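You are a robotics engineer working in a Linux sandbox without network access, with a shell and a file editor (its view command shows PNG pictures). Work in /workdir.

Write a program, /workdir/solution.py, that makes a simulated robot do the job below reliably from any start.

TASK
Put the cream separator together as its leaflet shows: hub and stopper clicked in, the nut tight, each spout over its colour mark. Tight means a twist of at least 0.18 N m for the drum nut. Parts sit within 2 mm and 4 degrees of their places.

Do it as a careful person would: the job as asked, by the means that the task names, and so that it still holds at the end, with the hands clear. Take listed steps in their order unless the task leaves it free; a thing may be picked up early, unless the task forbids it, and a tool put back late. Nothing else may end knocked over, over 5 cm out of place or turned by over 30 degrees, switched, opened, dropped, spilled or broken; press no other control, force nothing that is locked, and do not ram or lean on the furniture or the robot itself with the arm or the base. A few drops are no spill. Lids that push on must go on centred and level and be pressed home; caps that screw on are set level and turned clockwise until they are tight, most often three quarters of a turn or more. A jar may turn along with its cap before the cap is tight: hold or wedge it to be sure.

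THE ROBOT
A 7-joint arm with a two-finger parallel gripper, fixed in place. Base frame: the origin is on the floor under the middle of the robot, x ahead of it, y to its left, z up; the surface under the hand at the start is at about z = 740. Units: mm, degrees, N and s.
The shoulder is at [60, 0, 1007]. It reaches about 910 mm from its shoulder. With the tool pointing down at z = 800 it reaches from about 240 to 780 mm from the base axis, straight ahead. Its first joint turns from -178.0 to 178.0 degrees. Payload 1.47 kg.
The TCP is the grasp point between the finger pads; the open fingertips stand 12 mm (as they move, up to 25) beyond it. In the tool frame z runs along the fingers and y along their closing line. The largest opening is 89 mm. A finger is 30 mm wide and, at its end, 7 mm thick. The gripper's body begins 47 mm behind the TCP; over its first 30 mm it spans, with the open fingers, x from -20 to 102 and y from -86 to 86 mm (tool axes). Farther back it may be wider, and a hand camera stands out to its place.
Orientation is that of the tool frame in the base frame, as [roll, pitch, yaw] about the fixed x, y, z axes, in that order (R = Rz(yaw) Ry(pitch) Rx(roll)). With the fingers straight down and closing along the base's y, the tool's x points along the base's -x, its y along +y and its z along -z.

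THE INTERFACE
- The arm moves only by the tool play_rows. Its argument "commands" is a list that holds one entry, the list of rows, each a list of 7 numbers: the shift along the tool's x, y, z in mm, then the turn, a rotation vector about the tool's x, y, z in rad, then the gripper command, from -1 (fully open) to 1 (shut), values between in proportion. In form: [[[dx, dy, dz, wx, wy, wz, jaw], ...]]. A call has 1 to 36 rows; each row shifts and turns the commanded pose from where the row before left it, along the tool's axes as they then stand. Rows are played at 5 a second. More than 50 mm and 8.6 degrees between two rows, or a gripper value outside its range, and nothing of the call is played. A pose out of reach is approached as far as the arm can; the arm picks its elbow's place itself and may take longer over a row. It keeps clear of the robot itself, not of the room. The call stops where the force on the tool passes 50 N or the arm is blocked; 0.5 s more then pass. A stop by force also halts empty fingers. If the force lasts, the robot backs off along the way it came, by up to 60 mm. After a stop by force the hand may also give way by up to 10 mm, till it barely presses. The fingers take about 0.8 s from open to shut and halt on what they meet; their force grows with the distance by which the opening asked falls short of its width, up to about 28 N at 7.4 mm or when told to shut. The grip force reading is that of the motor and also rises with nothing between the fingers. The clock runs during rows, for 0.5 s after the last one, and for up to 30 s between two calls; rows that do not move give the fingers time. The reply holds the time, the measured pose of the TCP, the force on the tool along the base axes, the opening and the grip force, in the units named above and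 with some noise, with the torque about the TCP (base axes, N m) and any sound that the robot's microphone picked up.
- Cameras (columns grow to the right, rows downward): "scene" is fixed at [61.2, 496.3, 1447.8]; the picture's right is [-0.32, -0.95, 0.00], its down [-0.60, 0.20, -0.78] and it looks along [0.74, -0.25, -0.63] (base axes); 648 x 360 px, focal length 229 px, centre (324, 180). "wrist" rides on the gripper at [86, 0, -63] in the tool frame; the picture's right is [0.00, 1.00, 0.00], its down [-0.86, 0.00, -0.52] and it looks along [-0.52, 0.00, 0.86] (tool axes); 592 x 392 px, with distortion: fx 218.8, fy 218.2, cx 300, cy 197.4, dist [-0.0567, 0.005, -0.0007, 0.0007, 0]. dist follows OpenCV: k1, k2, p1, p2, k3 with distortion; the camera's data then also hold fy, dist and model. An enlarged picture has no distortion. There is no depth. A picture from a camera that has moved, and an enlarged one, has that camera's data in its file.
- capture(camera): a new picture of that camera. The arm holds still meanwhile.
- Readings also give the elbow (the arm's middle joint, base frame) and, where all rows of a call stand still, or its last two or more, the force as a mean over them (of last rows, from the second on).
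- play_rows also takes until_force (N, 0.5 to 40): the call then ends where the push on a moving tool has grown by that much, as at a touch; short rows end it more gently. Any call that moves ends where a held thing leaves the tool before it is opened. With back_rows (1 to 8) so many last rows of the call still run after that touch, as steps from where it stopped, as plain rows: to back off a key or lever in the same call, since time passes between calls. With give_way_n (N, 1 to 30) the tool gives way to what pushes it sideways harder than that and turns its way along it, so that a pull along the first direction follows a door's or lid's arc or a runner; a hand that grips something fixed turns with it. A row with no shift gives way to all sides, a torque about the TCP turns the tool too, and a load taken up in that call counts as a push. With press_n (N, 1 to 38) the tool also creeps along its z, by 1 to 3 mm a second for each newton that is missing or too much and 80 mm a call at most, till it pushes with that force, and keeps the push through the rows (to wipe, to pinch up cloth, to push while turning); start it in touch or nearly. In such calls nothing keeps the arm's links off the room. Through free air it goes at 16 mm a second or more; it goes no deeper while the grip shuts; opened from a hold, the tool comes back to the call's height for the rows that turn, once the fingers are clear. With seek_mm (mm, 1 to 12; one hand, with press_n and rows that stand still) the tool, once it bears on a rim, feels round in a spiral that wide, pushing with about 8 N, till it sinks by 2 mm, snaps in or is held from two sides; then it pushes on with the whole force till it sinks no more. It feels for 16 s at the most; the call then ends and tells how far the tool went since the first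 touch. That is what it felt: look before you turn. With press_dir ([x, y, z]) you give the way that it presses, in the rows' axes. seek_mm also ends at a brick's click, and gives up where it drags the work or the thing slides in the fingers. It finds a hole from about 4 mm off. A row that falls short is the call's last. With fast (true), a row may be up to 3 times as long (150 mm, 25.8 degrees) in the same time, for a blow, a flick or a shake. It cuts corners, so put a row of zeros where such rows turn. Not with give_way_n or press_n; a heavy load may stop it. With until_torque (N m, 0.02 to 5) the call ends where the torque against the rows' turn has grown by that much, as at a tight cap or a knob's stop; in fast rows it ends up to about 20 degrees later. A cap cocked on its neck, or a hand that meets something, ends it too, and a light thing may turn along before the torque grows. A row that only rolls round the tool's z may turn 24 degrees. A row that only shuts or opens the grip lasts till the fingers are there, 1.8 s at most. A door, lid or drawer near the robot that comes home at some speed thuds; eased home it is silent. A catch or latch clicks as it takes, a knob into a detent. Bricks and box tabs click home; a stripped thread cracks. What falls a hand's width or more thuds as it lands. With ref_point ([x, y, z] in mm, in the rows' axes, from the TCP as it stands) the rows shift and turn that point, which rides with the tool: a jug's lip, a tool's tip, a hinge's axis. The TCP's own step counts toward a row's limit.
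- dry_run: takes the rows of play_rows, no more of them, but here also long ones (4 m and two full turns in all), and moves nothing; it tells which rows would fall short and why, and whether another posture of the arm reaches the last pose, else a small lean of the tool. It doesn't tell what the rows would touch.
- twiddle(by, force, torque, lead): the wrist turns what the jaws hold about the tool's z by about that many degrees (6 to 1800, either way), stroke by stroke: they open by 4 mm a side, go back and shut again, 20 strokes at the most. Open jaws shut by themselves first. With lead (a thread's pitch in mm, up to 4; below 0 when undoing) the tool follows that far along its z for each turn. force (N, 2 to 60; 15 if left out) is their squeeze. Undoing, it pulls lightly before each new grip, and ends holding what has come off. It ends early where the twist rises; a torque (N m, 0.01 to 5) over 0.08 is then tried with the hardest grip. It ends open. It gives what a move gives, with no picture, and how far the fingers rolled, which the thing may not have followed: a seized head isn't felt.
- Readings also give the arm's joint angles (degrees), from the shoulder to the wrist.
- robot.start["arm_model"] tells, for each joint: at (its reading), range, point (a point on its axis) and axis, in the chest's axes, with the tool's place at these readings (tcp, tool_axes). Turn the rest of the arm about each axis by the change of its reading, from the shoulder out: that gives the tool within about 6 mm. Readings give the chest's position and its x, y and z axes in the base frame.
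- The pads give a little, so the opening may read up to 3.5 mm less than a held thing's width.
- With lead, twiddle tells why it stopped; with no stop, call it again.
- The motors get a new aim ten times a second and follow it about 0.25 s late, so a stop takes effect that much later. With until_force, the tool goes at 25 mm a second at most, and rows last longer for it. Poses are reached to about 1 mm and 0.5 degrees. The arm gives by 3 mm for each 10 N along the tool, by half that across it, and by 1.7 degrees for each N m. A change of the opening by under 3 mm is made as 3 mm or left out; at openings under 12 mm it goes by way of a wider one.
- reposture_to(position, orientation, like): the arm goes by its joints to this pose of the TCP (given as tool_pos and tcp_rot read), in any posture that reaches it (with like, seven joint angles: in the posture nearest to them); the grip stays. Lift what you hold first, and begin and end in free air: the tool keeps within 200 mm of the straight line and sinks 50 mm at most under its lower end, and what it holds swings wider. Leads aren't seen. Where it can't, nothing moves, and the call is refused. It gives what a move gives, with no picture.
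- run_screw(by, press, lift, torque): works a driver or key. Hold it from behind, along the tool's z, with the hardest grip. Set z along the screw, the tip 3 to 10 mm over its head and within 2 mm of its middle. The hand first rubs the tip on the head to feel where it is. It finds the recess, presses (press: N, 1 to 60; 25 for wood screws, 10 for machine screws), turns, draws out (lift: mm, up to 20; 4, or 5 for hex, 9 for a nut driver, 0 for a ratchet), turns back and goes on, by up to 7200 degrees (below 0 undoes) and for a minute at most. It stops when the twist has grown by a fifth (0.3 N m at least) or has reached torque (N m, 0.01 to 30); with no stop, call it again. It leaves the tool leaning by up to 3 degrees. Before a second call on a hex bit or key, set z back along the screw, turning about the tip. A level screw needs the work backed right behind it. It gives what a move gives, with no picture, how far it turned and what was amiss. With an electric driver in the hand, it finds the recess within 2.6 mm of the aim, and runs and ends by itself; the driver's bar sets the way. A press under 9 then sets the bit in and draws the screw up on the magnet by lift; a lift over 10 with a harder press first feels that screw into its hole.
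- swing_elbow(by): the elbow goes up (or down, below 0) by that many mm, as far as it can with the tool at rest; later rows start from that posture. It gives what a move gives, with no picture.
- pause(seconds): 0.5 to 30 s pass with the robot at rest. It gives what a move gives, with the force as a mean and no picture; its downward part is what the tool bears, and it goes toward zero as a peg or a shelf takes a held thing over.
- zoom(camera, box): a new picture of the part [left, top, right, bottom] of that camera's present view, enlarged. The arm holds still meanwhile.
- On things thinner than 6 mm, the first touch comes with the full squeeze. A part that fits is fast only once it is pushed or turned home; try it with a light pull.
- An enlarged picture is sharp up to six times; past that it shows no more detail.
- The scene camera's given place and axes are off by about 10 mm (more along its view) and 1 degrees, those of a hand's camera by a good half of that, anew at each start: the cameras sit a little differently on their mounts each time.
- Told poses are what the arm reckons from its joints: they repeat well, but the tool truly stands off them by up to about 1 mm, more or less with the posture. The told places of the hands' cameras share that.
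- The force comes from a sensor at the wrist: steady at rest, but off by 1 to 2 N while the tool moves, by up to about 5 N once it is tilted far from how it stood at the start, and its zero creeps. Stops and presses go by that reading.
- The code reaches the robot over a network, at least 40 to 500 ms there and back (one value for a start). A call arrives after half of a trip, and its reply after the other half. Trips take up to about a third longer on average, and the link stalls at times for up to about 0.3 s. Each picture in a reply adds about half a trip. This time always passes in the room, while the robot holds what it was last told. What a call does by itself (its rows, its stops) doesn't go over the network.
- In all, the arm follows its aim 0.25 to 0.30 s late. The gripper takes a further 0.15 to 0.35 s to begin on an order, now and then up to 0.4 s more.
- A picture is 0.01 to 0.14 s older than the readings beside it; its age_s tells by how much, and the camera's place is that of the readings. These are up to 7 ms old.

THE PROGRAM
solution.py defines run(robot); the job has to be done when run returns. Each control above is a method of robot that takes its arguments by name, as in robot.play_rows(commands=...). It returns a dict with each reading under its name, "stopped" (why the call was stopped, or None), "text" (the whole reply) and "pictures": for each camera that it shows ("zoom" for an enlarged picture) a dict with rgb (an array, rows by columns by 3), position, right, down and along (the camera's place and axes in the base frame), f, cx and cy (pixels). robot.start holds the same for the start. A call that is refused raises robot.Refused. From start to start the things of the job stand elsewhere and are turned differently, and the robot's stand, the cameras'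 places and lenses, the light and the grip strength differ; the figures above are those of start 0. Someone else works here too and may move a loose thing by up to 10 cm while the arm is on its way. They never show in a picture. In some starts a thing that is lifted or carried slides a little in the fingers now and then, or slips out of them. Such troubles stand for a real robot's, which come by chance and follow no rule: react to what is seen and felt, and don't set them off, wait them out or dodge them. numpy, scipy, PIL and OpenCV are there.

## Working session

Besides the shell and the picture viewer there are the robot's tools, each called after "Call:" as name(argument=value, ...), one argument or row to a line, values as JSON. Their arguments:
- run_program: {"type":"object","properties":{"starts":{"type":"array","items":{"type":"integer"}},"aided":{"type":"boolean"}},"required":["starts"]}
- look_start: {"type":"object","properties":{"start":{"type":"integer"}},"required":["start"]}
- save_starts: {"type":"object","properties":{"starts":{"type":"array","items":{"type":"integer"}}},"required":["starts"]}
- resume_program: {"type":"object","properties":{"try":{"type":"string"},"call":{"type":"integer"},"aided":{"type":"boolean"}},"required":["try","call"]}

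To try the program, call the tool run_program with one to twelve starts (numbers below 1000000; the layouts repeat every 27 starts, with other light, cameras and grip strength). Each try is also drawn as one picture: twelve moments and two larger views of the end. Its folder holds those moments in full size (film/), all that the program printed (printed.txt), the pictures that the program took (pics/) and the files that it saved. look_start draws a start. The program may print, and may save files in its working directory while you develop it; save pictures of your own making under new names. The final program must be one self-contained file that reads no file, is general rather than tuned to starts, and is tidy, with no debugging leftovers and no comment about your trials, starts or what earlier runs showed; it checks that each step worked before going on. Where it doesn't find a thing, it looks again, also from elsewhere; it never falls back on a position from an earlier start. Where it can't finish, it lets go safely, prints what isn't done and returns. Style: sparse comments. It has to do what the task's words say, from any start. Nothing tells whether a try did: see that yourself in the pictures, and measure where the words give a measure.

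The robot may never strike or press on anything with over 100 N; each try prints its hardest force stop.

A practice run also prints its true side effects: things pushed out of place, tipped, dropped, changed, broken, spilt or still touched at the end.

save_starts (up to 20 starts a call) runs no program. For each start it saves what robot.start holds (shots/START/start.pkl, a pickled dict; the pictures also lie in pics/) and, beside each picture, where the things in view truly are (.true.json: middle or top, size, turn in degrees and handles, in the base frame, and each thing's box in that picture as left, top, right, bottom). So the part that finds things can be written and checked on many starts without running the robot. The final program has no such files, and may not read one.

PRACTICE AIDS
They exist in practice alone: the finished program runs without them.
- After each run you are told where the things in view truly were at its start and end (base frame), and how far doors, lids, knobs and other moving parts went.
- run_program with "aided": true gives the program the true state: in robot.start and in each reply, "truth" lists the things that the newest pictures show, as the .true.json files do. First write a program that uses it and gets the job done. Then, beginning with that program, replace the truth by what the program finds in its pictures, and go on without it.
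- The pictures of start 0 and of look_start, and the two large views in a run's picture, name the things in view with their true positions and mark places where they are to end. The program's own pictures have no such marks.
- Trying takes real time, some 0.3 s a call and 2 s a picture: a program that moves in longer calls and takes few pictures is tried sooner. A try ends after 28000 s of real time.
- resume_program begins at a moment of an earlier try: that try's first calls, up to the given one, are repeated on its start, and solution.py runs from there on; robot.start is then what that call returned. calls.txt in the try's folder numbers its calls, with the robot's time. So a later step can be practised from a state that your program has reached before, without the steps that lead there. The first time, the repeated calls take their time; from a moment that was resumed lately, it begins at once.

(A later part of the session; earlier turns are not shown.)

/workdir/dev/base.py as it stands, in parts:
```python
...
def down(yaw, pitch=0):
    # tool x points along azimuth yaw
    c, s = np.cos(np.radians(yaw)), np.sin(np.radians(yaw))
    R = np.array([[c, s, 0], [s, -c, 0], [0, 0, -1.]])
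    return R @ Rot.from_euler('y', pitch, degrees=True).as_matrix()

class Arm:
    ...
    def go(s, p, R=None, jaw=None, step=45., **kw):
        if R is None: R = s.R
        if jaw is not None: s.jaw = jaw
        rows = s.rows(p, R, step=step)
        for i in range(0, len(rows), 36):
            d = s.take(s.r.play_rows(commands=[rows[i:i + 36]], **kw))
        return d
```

View /workdir/runs/004_start0/film.png

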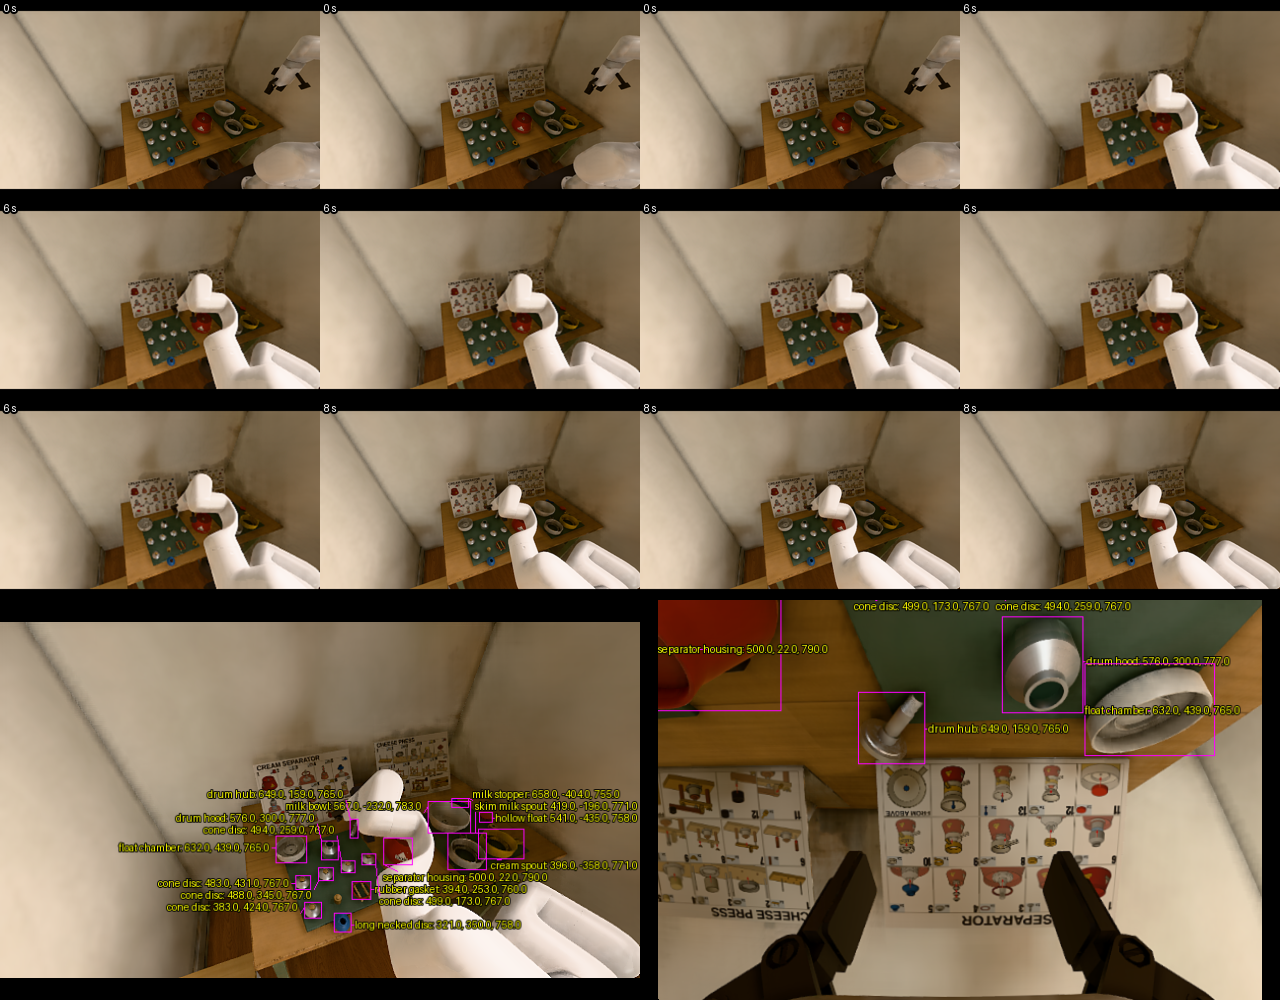

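View /workdir/runs/004_start0/pics/001_zoom.png

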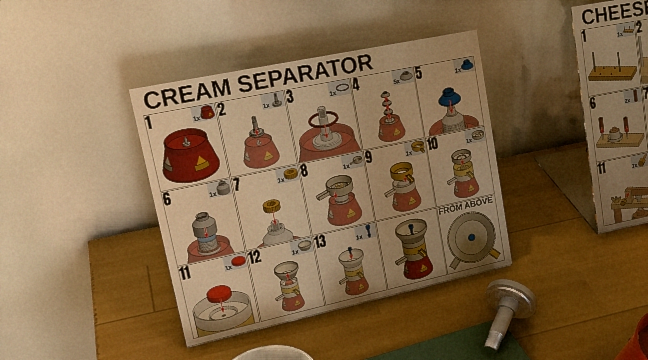

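View /workdir/runs/004_start0/pics/002_zoom.png

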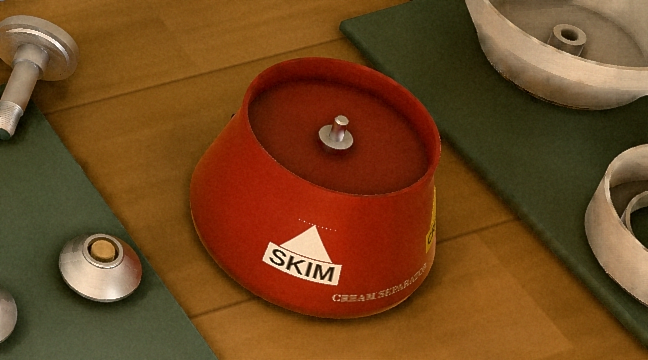

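```bash
cd /workdir; cat runs/004_start0/pics/00[12]_zoom.json; file runs/004_start0/pics/*.png
```

```text
{"position": [61.2, 496.3, 1447.8], "right": [-0.3151, -0.9491, 0.0], "down": [-0.5961, 0.1979, -0.7782], "along": [0.7385, -0.2452, -0.6281], "f": 823.4, "cx": 374.4, "cy": 216.0, "age_s": 0.043}{"position": [61.2, 496.3, 1447.8], "right": [-0.3151, -0.9491, 0.0], "down": [-0.5961, 0.1979, -0.7782], "along": [0.7385, -0.2452, -0.6281], "f": 1372.3, "cx": -192.0, "cy": -90.0, "age_s": 0.032}bash: file: command not found
```

```bash
cd /workdir; cat >> dev/base.py <<'E'

def project(pic, P):
    P = np.atleast_2d(np.array(P, float)) - pic['position']
    x = P @ pic['right'] / (P @ pic['along']); y = P @ pic['down'] / (P @ pic['along'])
    if 'dist' in pic:
        k1, k2, p1, p2, k3 = pic['dist']; r = x * x + y * y; g = 1 + k1 * r + k2 * r * r + k3 * r ** 3
        x, y = x * g + 2 * p1 * x * y + p2 * (r + 2 * x * x), y * g + p1 * (r + 2 * y * y) + 2 * p2 * x * y
    return np.c_[pic['f'] * x + pic['cx'], pic.get('fy', pic['f']) * y + pic['cy']]

def zoom_at(robot, pic, P, k, cam='wrist'):
    h, w = pic['rgb'].shape[:2]
    u, v = project(pic, P)[0]
    u = np.clip(u, w / k / 2, w - w / k / 2); v = np.clip(v, h / k / 2, h - h / k / 2)
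    return robot.zoom(camera=cam, box=[int(u - w / k / 2), int(v - h / k / 2), int(u + w / k / 2), int(v + h / k / 2)])['pictures']['zoom']

def save(name, pic, flip=False):
    im = pic['rgb'][::-1, ::-1] if flip else pic['rgb']
    cv2.imwrite(name + '.png', im[..., ::-1])
    pickle.dump(pic, open(name + '.pkl', 'wb'))
E
cat dev/base.py > solution.py; cat >> solution.py <<'E'
def run(robot):
    a = Arm(robot)
    d = a.go([560, 300, 950], down(180, -35)); print(d['text'])
    pic = robot.capture(camera='wrist')['pictures']['wrist']
    d = a.go([600, 300, 900], down(180, -35)); print(d['text'])
    pic = robot.capture(camera='wrist')['pictures']['wrist']
    save('full', pic)
    for i, (u, v) in enumerate([(u, v) for v in (150, 200, 250) for u in (180, 260, 340, 420)]):
        z = robot.zoom(camera='wrist', box=[u - 60, v - 40, u + 60, v + 40])['pictures']['zoom']
        save('leaf%02d' % i, z, True)
E
```

```text
(no output)
```

Call:
run_program(
  starts=[0],
  aided=true,
)

```text
start 0: the program ran to its end; ended at 9 s after 16 calls; force stops 0; side effects: none; picture: runs/005_start0/film.png
truly, at the start (base frame, mm): separator housing middle [500.0, 22.0, 790.0], turned -88.0 degrees; rubber gasket middle [394.0, 253.0, 760.0], turned -86.0 degrees; cone disc middle [483.0, 431.0, 767.0], turned -86.0 degrees; cone disc middle [488.0, 345.0, 767.0], turned -86.0 degrees; cone disc middle [494.0, 259.0, 767.0], turned -86.0 degrees; cone disc middle [499.0, 173.0, 767.0], turned -86.0 degrees; cone disc middle [383.0, 424.0, 767.0], turned -86.0 degrees; long necked disc middle [321.0, 350.0, 758.0], turned 26.0 degrees; drum hood middle [576.0, 300.0, 777.0], turned -124.0 degrees; skim milk spout middle [419.0, -196.0, 771.0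], turned 50.0 degrees; cream spout middle [396.0, -358.0, 771.0], turned -8.0 degrees; float chamber middle [632.0, 439.0, 765.0], turned 68.0 degrees; hollow float middle [541.0, -435.0, 758.0], turned -53.0 degrees; milk bowl middle [567.0, -232.0, 783.0], turned -88.0 degrees; drum hub middle [649.0, 159.0, 765.0], turned 137.0 degrees; drum nut middle [378.0, 155.0, 756.0], turned 79.0 degrees
truly, at the end (base frame, mm): separator housing middle [500.0, 22.0, 790.0], turned -88.0 degrees; rubber gasket middle [394.0, 253.0, 760.0], turned -86.0 degrees; cone disc middle [483.0, 431.0, 767.0], turned -86.0 degrees; cone disc middle [488.0, 345.0, 767.0], turned -86.0 degrees; cone disc middle [494.0, 259.0, 767.0], turned -86.0 degrees; cone disc middle [383.0, 424.0, 767.0], turned -86.0 degrees; long necked disc middle [321.0, 350.0, 758.0], turned 26.0 degrees; drum hood middle [576.0, 300.0, 777.0], turned -124.0 degrees; skim milk spout middle [419.0, -196.0, 771.0], turned 50.0 degrees; cream spout middle [396.0, -358.0, 771.0], turned -8.0 degrees; float chamber middle [632.0, 439.0, 765.0], turned 68.0 degrees; hollow float middle [541.0, -435.0, 758.0], turned -53.0 degrees; milk bowl middle [567.0, -232.0, 783.0], turned -88.0 degrees; drum hub middle [649.0, 159.0, 765.0], turned 137.0 degrees; milk stopper middle [658.0, -404.0, 755.0], turned -39.0 degrees; drum board middle [501.0, 303.0, 758.0], turned -86.0 degrees
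time_s: 4.4
tool_pos: [561.0, 299.0, 951.9]
tcp_rot: [-179.9, 34.9, -180.0]
wrist_force: [0.2, -0.3, -0.2]
wrist_torque: [0.02, 0.02, 0.04]
grip_width: 88.7
grasp_force: 0.0
joint angles: [-67.8, -60.6, 89.0, 118.2, 65.9, 42.6, 175.3]
elbow: [12.1, 256.2, 1151.9]
joints allow a turn about the tool's z of: [0.0, -360.0]
chest position: [0.0, -0.0, 1007.2]
chest axes: [[1.0, 0.0, 0.0], [0.0, 1.0, 0.0], [0.0, 0.0, 1.0]]
time_s: 6.3
tool_pos: [599.6, 301.4, 899.1]
tcp_rot: [179.9, 35.2, 179.9]
wrist_force: [0.0, -0.2, -0.1]
wrist_torque: [0.01, 0.0, 0.04]
grip_width: 88.7
grasp_force: 0.0
joint angles: [-78.0, -62.8, 99.1, 112.8, 72.2, 37.1, 172.2]
elbow: [55.9, 269.1, 1133.0]
joints allow a turn about the tool's z of: [0.0, -360.0]
chest position: [0.0, -0.0, 1007.2]
chest axes: [[1.0, 0.0, 0.0], [0.0, 1.0, 0.0], [0.0, 0.0, 1.0]]
```

```bash
cd /workdir; ls runs/005_start0; cat > dev/mont.py <<'E'
import sys, cv2, numpy as np
out=sys.argv[1]; cols=int(sys.argv[2]); fs=sys.argv[3:]
sc=1.0
if fs[0].startswith('@'): sc=float(fs[0][1:]); fs=fs[1:]
ims=[cv2.imread(f) for f in fs]
ims=[cv2.resize(i,None,fx=sc,fy=sc,interpolation=cv2.INTER_AREA if sc<1 else cv2.INTER_CUBIC) for i in ims]
h=max(i.shape[0] for i in ims); w=max(i.shape[1] for i in ims)
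rows=(len(ims)+cols-1)//cols
M=np.zeros((rows*h,cols*w,3),np.uint8)
for k,(i,f) in enumerate(zip(ims,fs)):
    y,x=k//cols*h,k%cols*w
    M[y:y+i.shape[0],x:x+i.shape[1]]=i
    cv2.putText(M,'/'.join(f.split('/')[-1:])[:-4],(x+3,y+12),0,0.45,(0,255,255),1)
cv2.imwrite(out,M)
E
cd runs/005_start0; python3 ../../dev/mont.py /tmp/m.png 3 leaf{11,10,09,07,06,05,03,02,01}.png
```

```text
calls.txt
film
film.png
full.pkl
full.png
leaf00.pkl
leaf00.png
leaf01.pkl
leaf01.png
leaf02.pkl
leaf02.png
leaf03.pkl
leaf03.png
leaf04.pkl
leaf04.png
leaf05.pkl
leaf05.png
leaf06.pkl
leaf06.png
leaf07.pkl
leaf07.png
leaf08.pkl
leaf08.png
leaf09.pkl
leaf09.png
leaf10.pkl
leaf10.png
leaf11.pkl
leaf11.png
pics
printed.txt
solution.py
```

View /tmp/m.png

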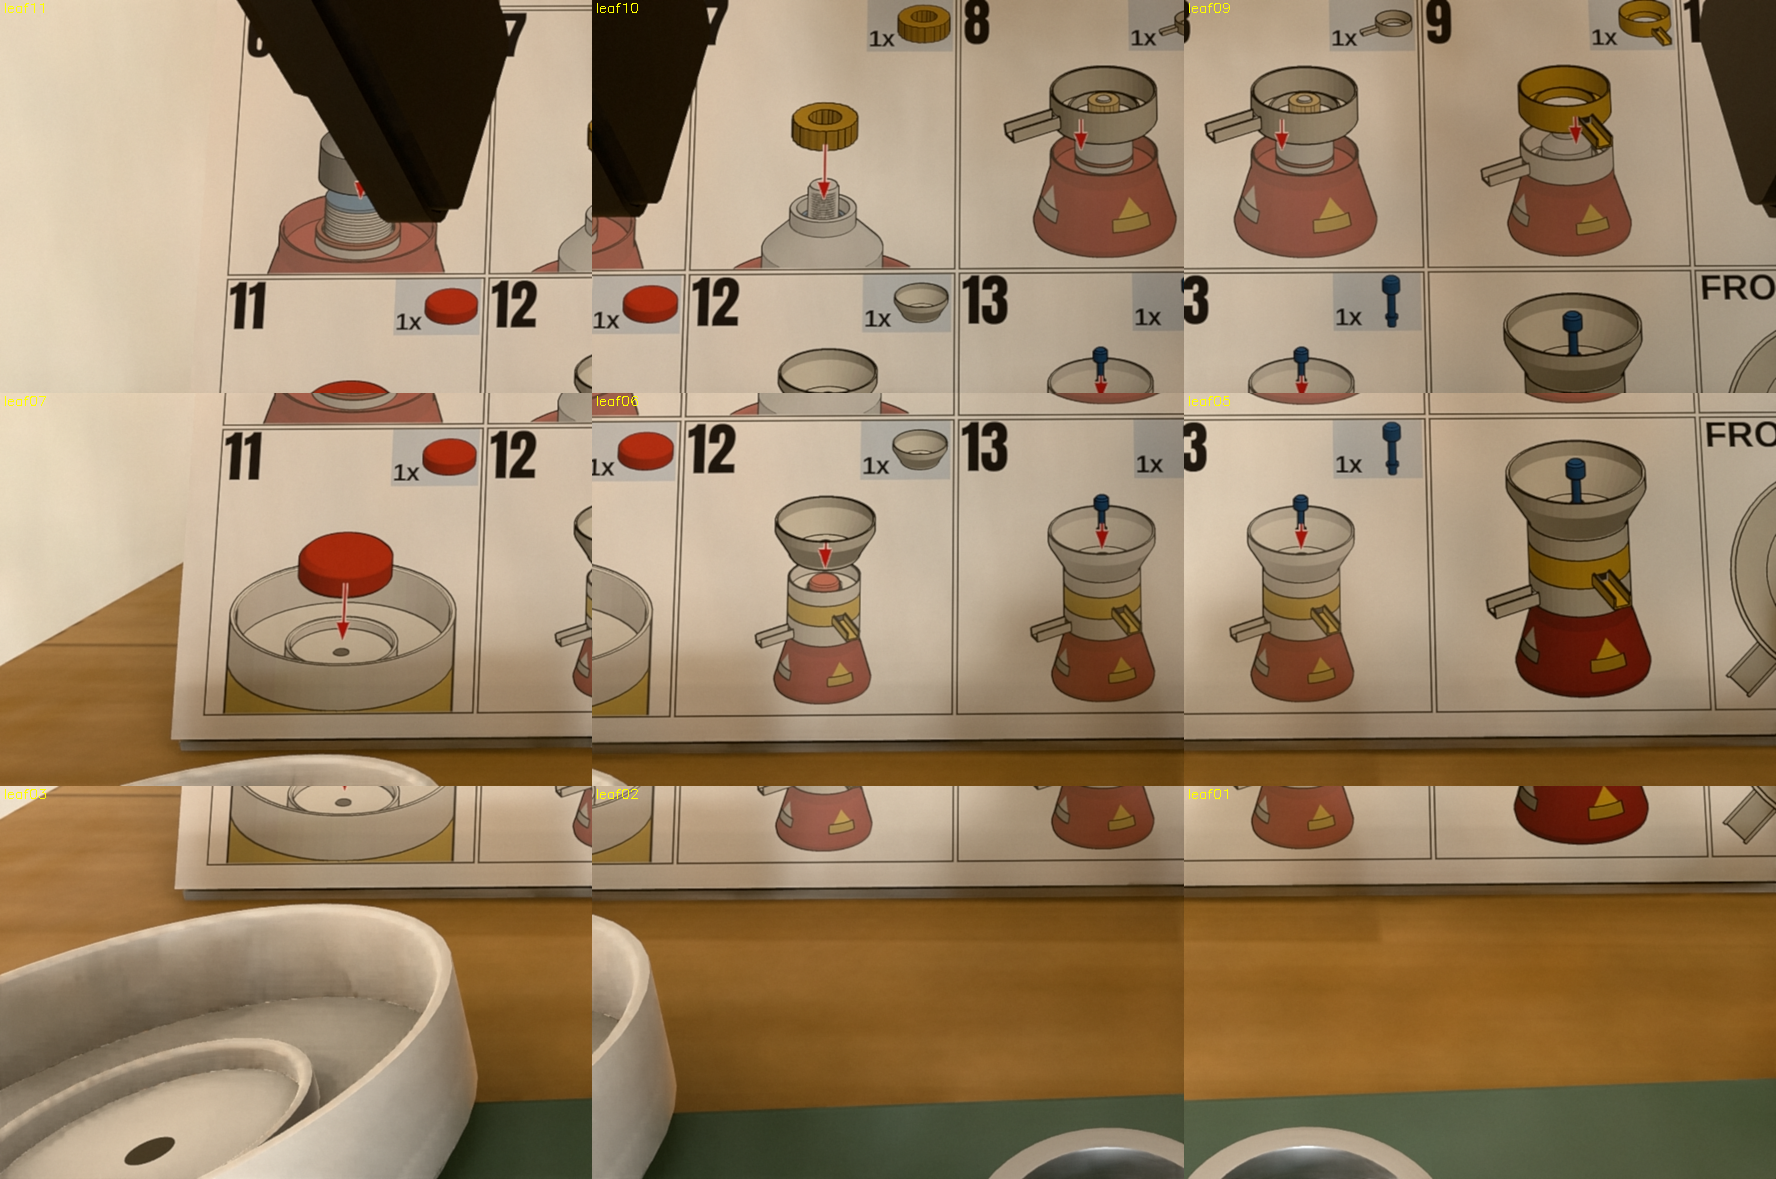

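```bash
cd /workdir; cat >> dev/base.py <<'E'

CAMP = np.array([86., 0, -63]); CAMA = np.array([-0.52, 0, 0.86]) / np.hypot(.52, .86)
def look_pose(P, yaw, pitch, dist, off=0):
    R = down(yaw, pitch)
    a = Rot.from_euler('y', -off, degrees=True).apply(CAMA)
    return np.array(P, float) - R @ a * dist - R @ CAMP, R
E
cat dev/base.py > solution.py; cat >> solution.py <<'E'
def run(robot):
    a = Arm(robot)
    pic = robot.start['pictures']['scene']
    for i,b in enumerate([[258,132,366,192],[258,160,366,220]]):
        save('leafs%d'%i, robot.zoom(camera='scene', box=b)['pictures']['zoom'])
    T = {}
    for t in robot.start['truth']:
        T.setdefault(t['name'], []).append(np.array(t['centre']))
    T['milk stopper'] = [np.array([658,-404,755.])]
    for nm, k in [('cream spout',2),('hollow float',4),('milk stopper',4),('milk bowl',2),('skim milk spout',2),('separator housing',2),('drum nut',5),('drum hub',3),('rubber gasket',4),('cone disc',4),('long necked disc',4),('drum hood',3),('float chamber',2.5)]:
        P = T[nm][0]
        az = np.degrees(np.arctan2(P[1], P[0]))
        for j,(pitch, dist) in enumerate([(10,230),(-25,230)]):
            p, R = look_pose(P, 180+az*0.5, pitch, dist, -15)
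            d = a.go(p, R); print(nm, d['stopped'], d['tool_pos'], d['joint angles'])
            pic = robot.capture(camera='wrist')['pictures']['wrist']
            save(nm.replace(' ','_')+str(j), zoom_at(robot, pic, P, k), True)
        a.go(a.p*[1,1,0]+[0,0,1000], down(180+az*.5))
E
```

```text
(no output)
```

Call:
run_program(
  starts=[0],
  aided=true,
)

```text
start 0: the program ran to its end; ended at 81 s after 93 calls; force stops 0; side effects: none; picture: runs/006_start0/film.png
truly, at the start (base frame, mm): separator housing middle [500.0, 22.0, 790.0], turned -88.0 degrees; rubber gasket middle [394.0, 253.0, 760.0], turned -86.0 degrees; cone disc middle [483.0, 431.0, 767.0], turned -86.0 degrees; cone disc middle [488.0, 345.0, 767.0], turned -86.0 degrees; cone disc middle [494.0, 259.0, 767.0], turned -86.0 degrees; cone disc middle [499.0, 173.0, 767.0], turned -86.0 degrees; cone disc middle [383.0, 424.0, 767.0], turned -86.0 degrees; long necked disc middle [321.0, 350.0, 758.0], turned 26.0 degrees; drum hood middle [576.0, 300.0, 777.0], turned -124.0 degrees; skim milk spout middle [419.0, -196.0, 771.0], turned 50.0 degrees; cream spout middle [396.0, -358.0, 771.0], turned -8.0 degrees; float chamber middle [632.0, 439.0, 765.0], turned 68.0 degrees; hollow float middle [541.0, -435.0, 758.0], turned -53.0 degrees; milk bowl middle [567.0, -232.0, 783.0], turned -88.0 degrees; drum hub middle [649.0, 159.0, 765.0], turned 137.0 degrees; drum nut middle [378.0, 155.0, 756.0], turned 79.0 degrees
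truly, at the end (base frame, mm): separator housing middle [500.0, 22.0, 790.0], turned -88.0 degrees; rubber gasket middle [394.0, 253.0, 760.0], turned -86.0 degrees; cone disc middle [483.0, 431.0, 767.0], turned -86.0 degrees; cone disc middle [488.0, 345.0, 767.0], turned -86.0 degrees; cone disc middle [494.0, 259.0, 767.0], turned -86.0 degrees; cone disc middle [383.0, 424.0, 767.0], turned -86.0 degrees; long necked disc middle [321.0, 350.0, 758.0], turned 26.0 degrees; drum hood middle [576.0, 300.0, 777.0], turned -124.0 degrees; skim milk spout middle [419.0, -196.0, 771.0], turned 50.0 degrees; cream spout middle [396.0, -358.0, 771.0], turned -8.0 degrees; float chamber middle [632.0, 439.0, 765.0], turned 68.0 degrees; hollow float middle [541.0, -435.0, 758.0], turned -53.0 degrees; milk bowl middle [567.0, -232.0, 783.0], turned -88.0 degrees; drum hub middle [649.0, 159.0, 765.0], turned 137.0 degrees; milk stopper middle [658.0, -404.0, 755.0], turned -39.0 degrees; drum board middle [501.0, 303.0, 758.0], turned -86.0 degrees
cream spout None [441.6, -375.6, 921.9] [-23.9, 23.6, -23.0, 94.1, 5.1, 73.3, 153.4]
cream spout None [353.2, -340.4, 924.2] [-24.2, -14.2, -28.2, 146.1, 14.4, 25.7, 135.9]
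hollow float None [561.8, -437.8, 918.3] [-37.3, 64.2, -12.0, 24.9, 7.4, 99.8, 156.8]
hollow float None [496.6, -418.6, 910.3] [-37.9, 16.3, -8.2, 114.1, 26.7, 29.3, 133.4]
milk stopper None [588.4, -418.2, 960.0] [-35.1, 60.7, -11.7, 24.7, 8.5, 99.1, 157.7]
milk stopper None [612.3, -390.5, 906.9] [-28.6, 29.2, -9.9, 96.0, 24.9, 34.3, 141.0]
milk bowl None [615.2, -242.4, 934.4] [-12.7, 39.0, -16.1, 67.0, 7.7, 84.9, 163.6]
milk bowl None [520.9, -222.8, 936.0] [-8.7, -3.3, -18.2, 135.1, 13.8, 24.5, 152.6]
skim milk spout None [466.5, -207.6, 923.5] [-9.0, 7.8, -17.7, 113.8, -0.4, 68.4, 166.0]
skim milk spout None [373.8, -186.1, 922.9] [-15.0, -34.4, -21.3, 163.0, -5.0, 26.3, 161.2]
separator housing None [549.3, 23.1, 940.1] [-122.4, -26.0, 115.1, 102.6, 22.5, 77.6, 164.3]
separator housing None [453.2, 20.2, 943.4] [-65.2, -63.5, 60.7, 151.3, 71.3, 61.5, 132.3]
drum nut None [425.5, 165.0, 906.8] [-74.9, -55.2, 79.6, 123.0, 50.5, 88.2, 151.4]
drum nut None [359.6, 151.2, 908.2] [-59.6, -109.0, 59.7, 153.7, 82.2, 109.0, 140.3]
drum hub None [697.4, 166.1, 916.3] [-153.3, -74.3, 93.5, 23.9, 79.5, 112.7, 175.1]
drum hub None [603.4, 152.7, 917.0] [-90.0, -80.3, 78.5, 118.8, 91.2, 75.9, 141.3]
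rubber gasket None [440.3, 266.3, 911.3] [-80.4, -75.3, 76.4, 107.4, 67.1, 106.8, 151.8]
rubber gasket None [368.3, 245.1, 912.9] [-58.4, -115.7, 59.0, 145.1, 91.6, 113.2, 149.8]
cone disc None [514.1, 433.9, 923.6] [-106.3, -78.8, 76.8, 55.4, 87.3, 116.5, 175.5]
cone disc None [439.7, 414.8, 918.9] [-60.7, -98.2, 69.8, 117.4, 96.0, 87.7, 163.2]
long necked disc None [365.8, 369.5, 910.2] [-70.8, -83.7, 71.6, 103.3, 75.5, 116.0, 158.3]
long necked disc None [321.8, 350.5, 909.8] [-59.7, -112.3, 55.8, 128.3, 92.3, 123.3, 157.0]
drum hood None [622.6, 312.2, 928.2] [-129.2, -77.2, 78.0, 41.0, 89.5, 117.5, 174.4]
drum hood None [530.9, 287.9, 929.6] [-76.5, -97.7, 68.2, 120.4, 98.0, 90.7, 152.4]
float chamber None [597.9, 364.0, 961.9] [-119.8, -76.0, 74.2, 47.1, 89.5, 115.5, 175.5]
float chamber None [587.9, 424.2, 918.0] [-88.0, -94.7, 70.2, 90.6, 101.0, 85.5, 166.5]
```

```bash
cd /workdir/runs/006_start0; python3 ../../dev/mont.py /tmp/m0.png 1 @1.6 leafs0.png;  python3 ../../dev/mont.py /tmp/m1.png 3 cream_spout?.png hollow_float0.png skim*.png hollow_float1.png milk_bowl?.png milk_stopper1.png; python3 ../../dev/mont.py /tmp/m2.png 3 sepa*.png drum_nut0.png drum_hub?.png drum_nut1.png rubber*.png cone_disc0.png; python3 ../../dev/mont.py /tmp/m3.png 3 long*.png cone_disc1.png drum_hood?.png float*png
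```

```text
(no output)
```

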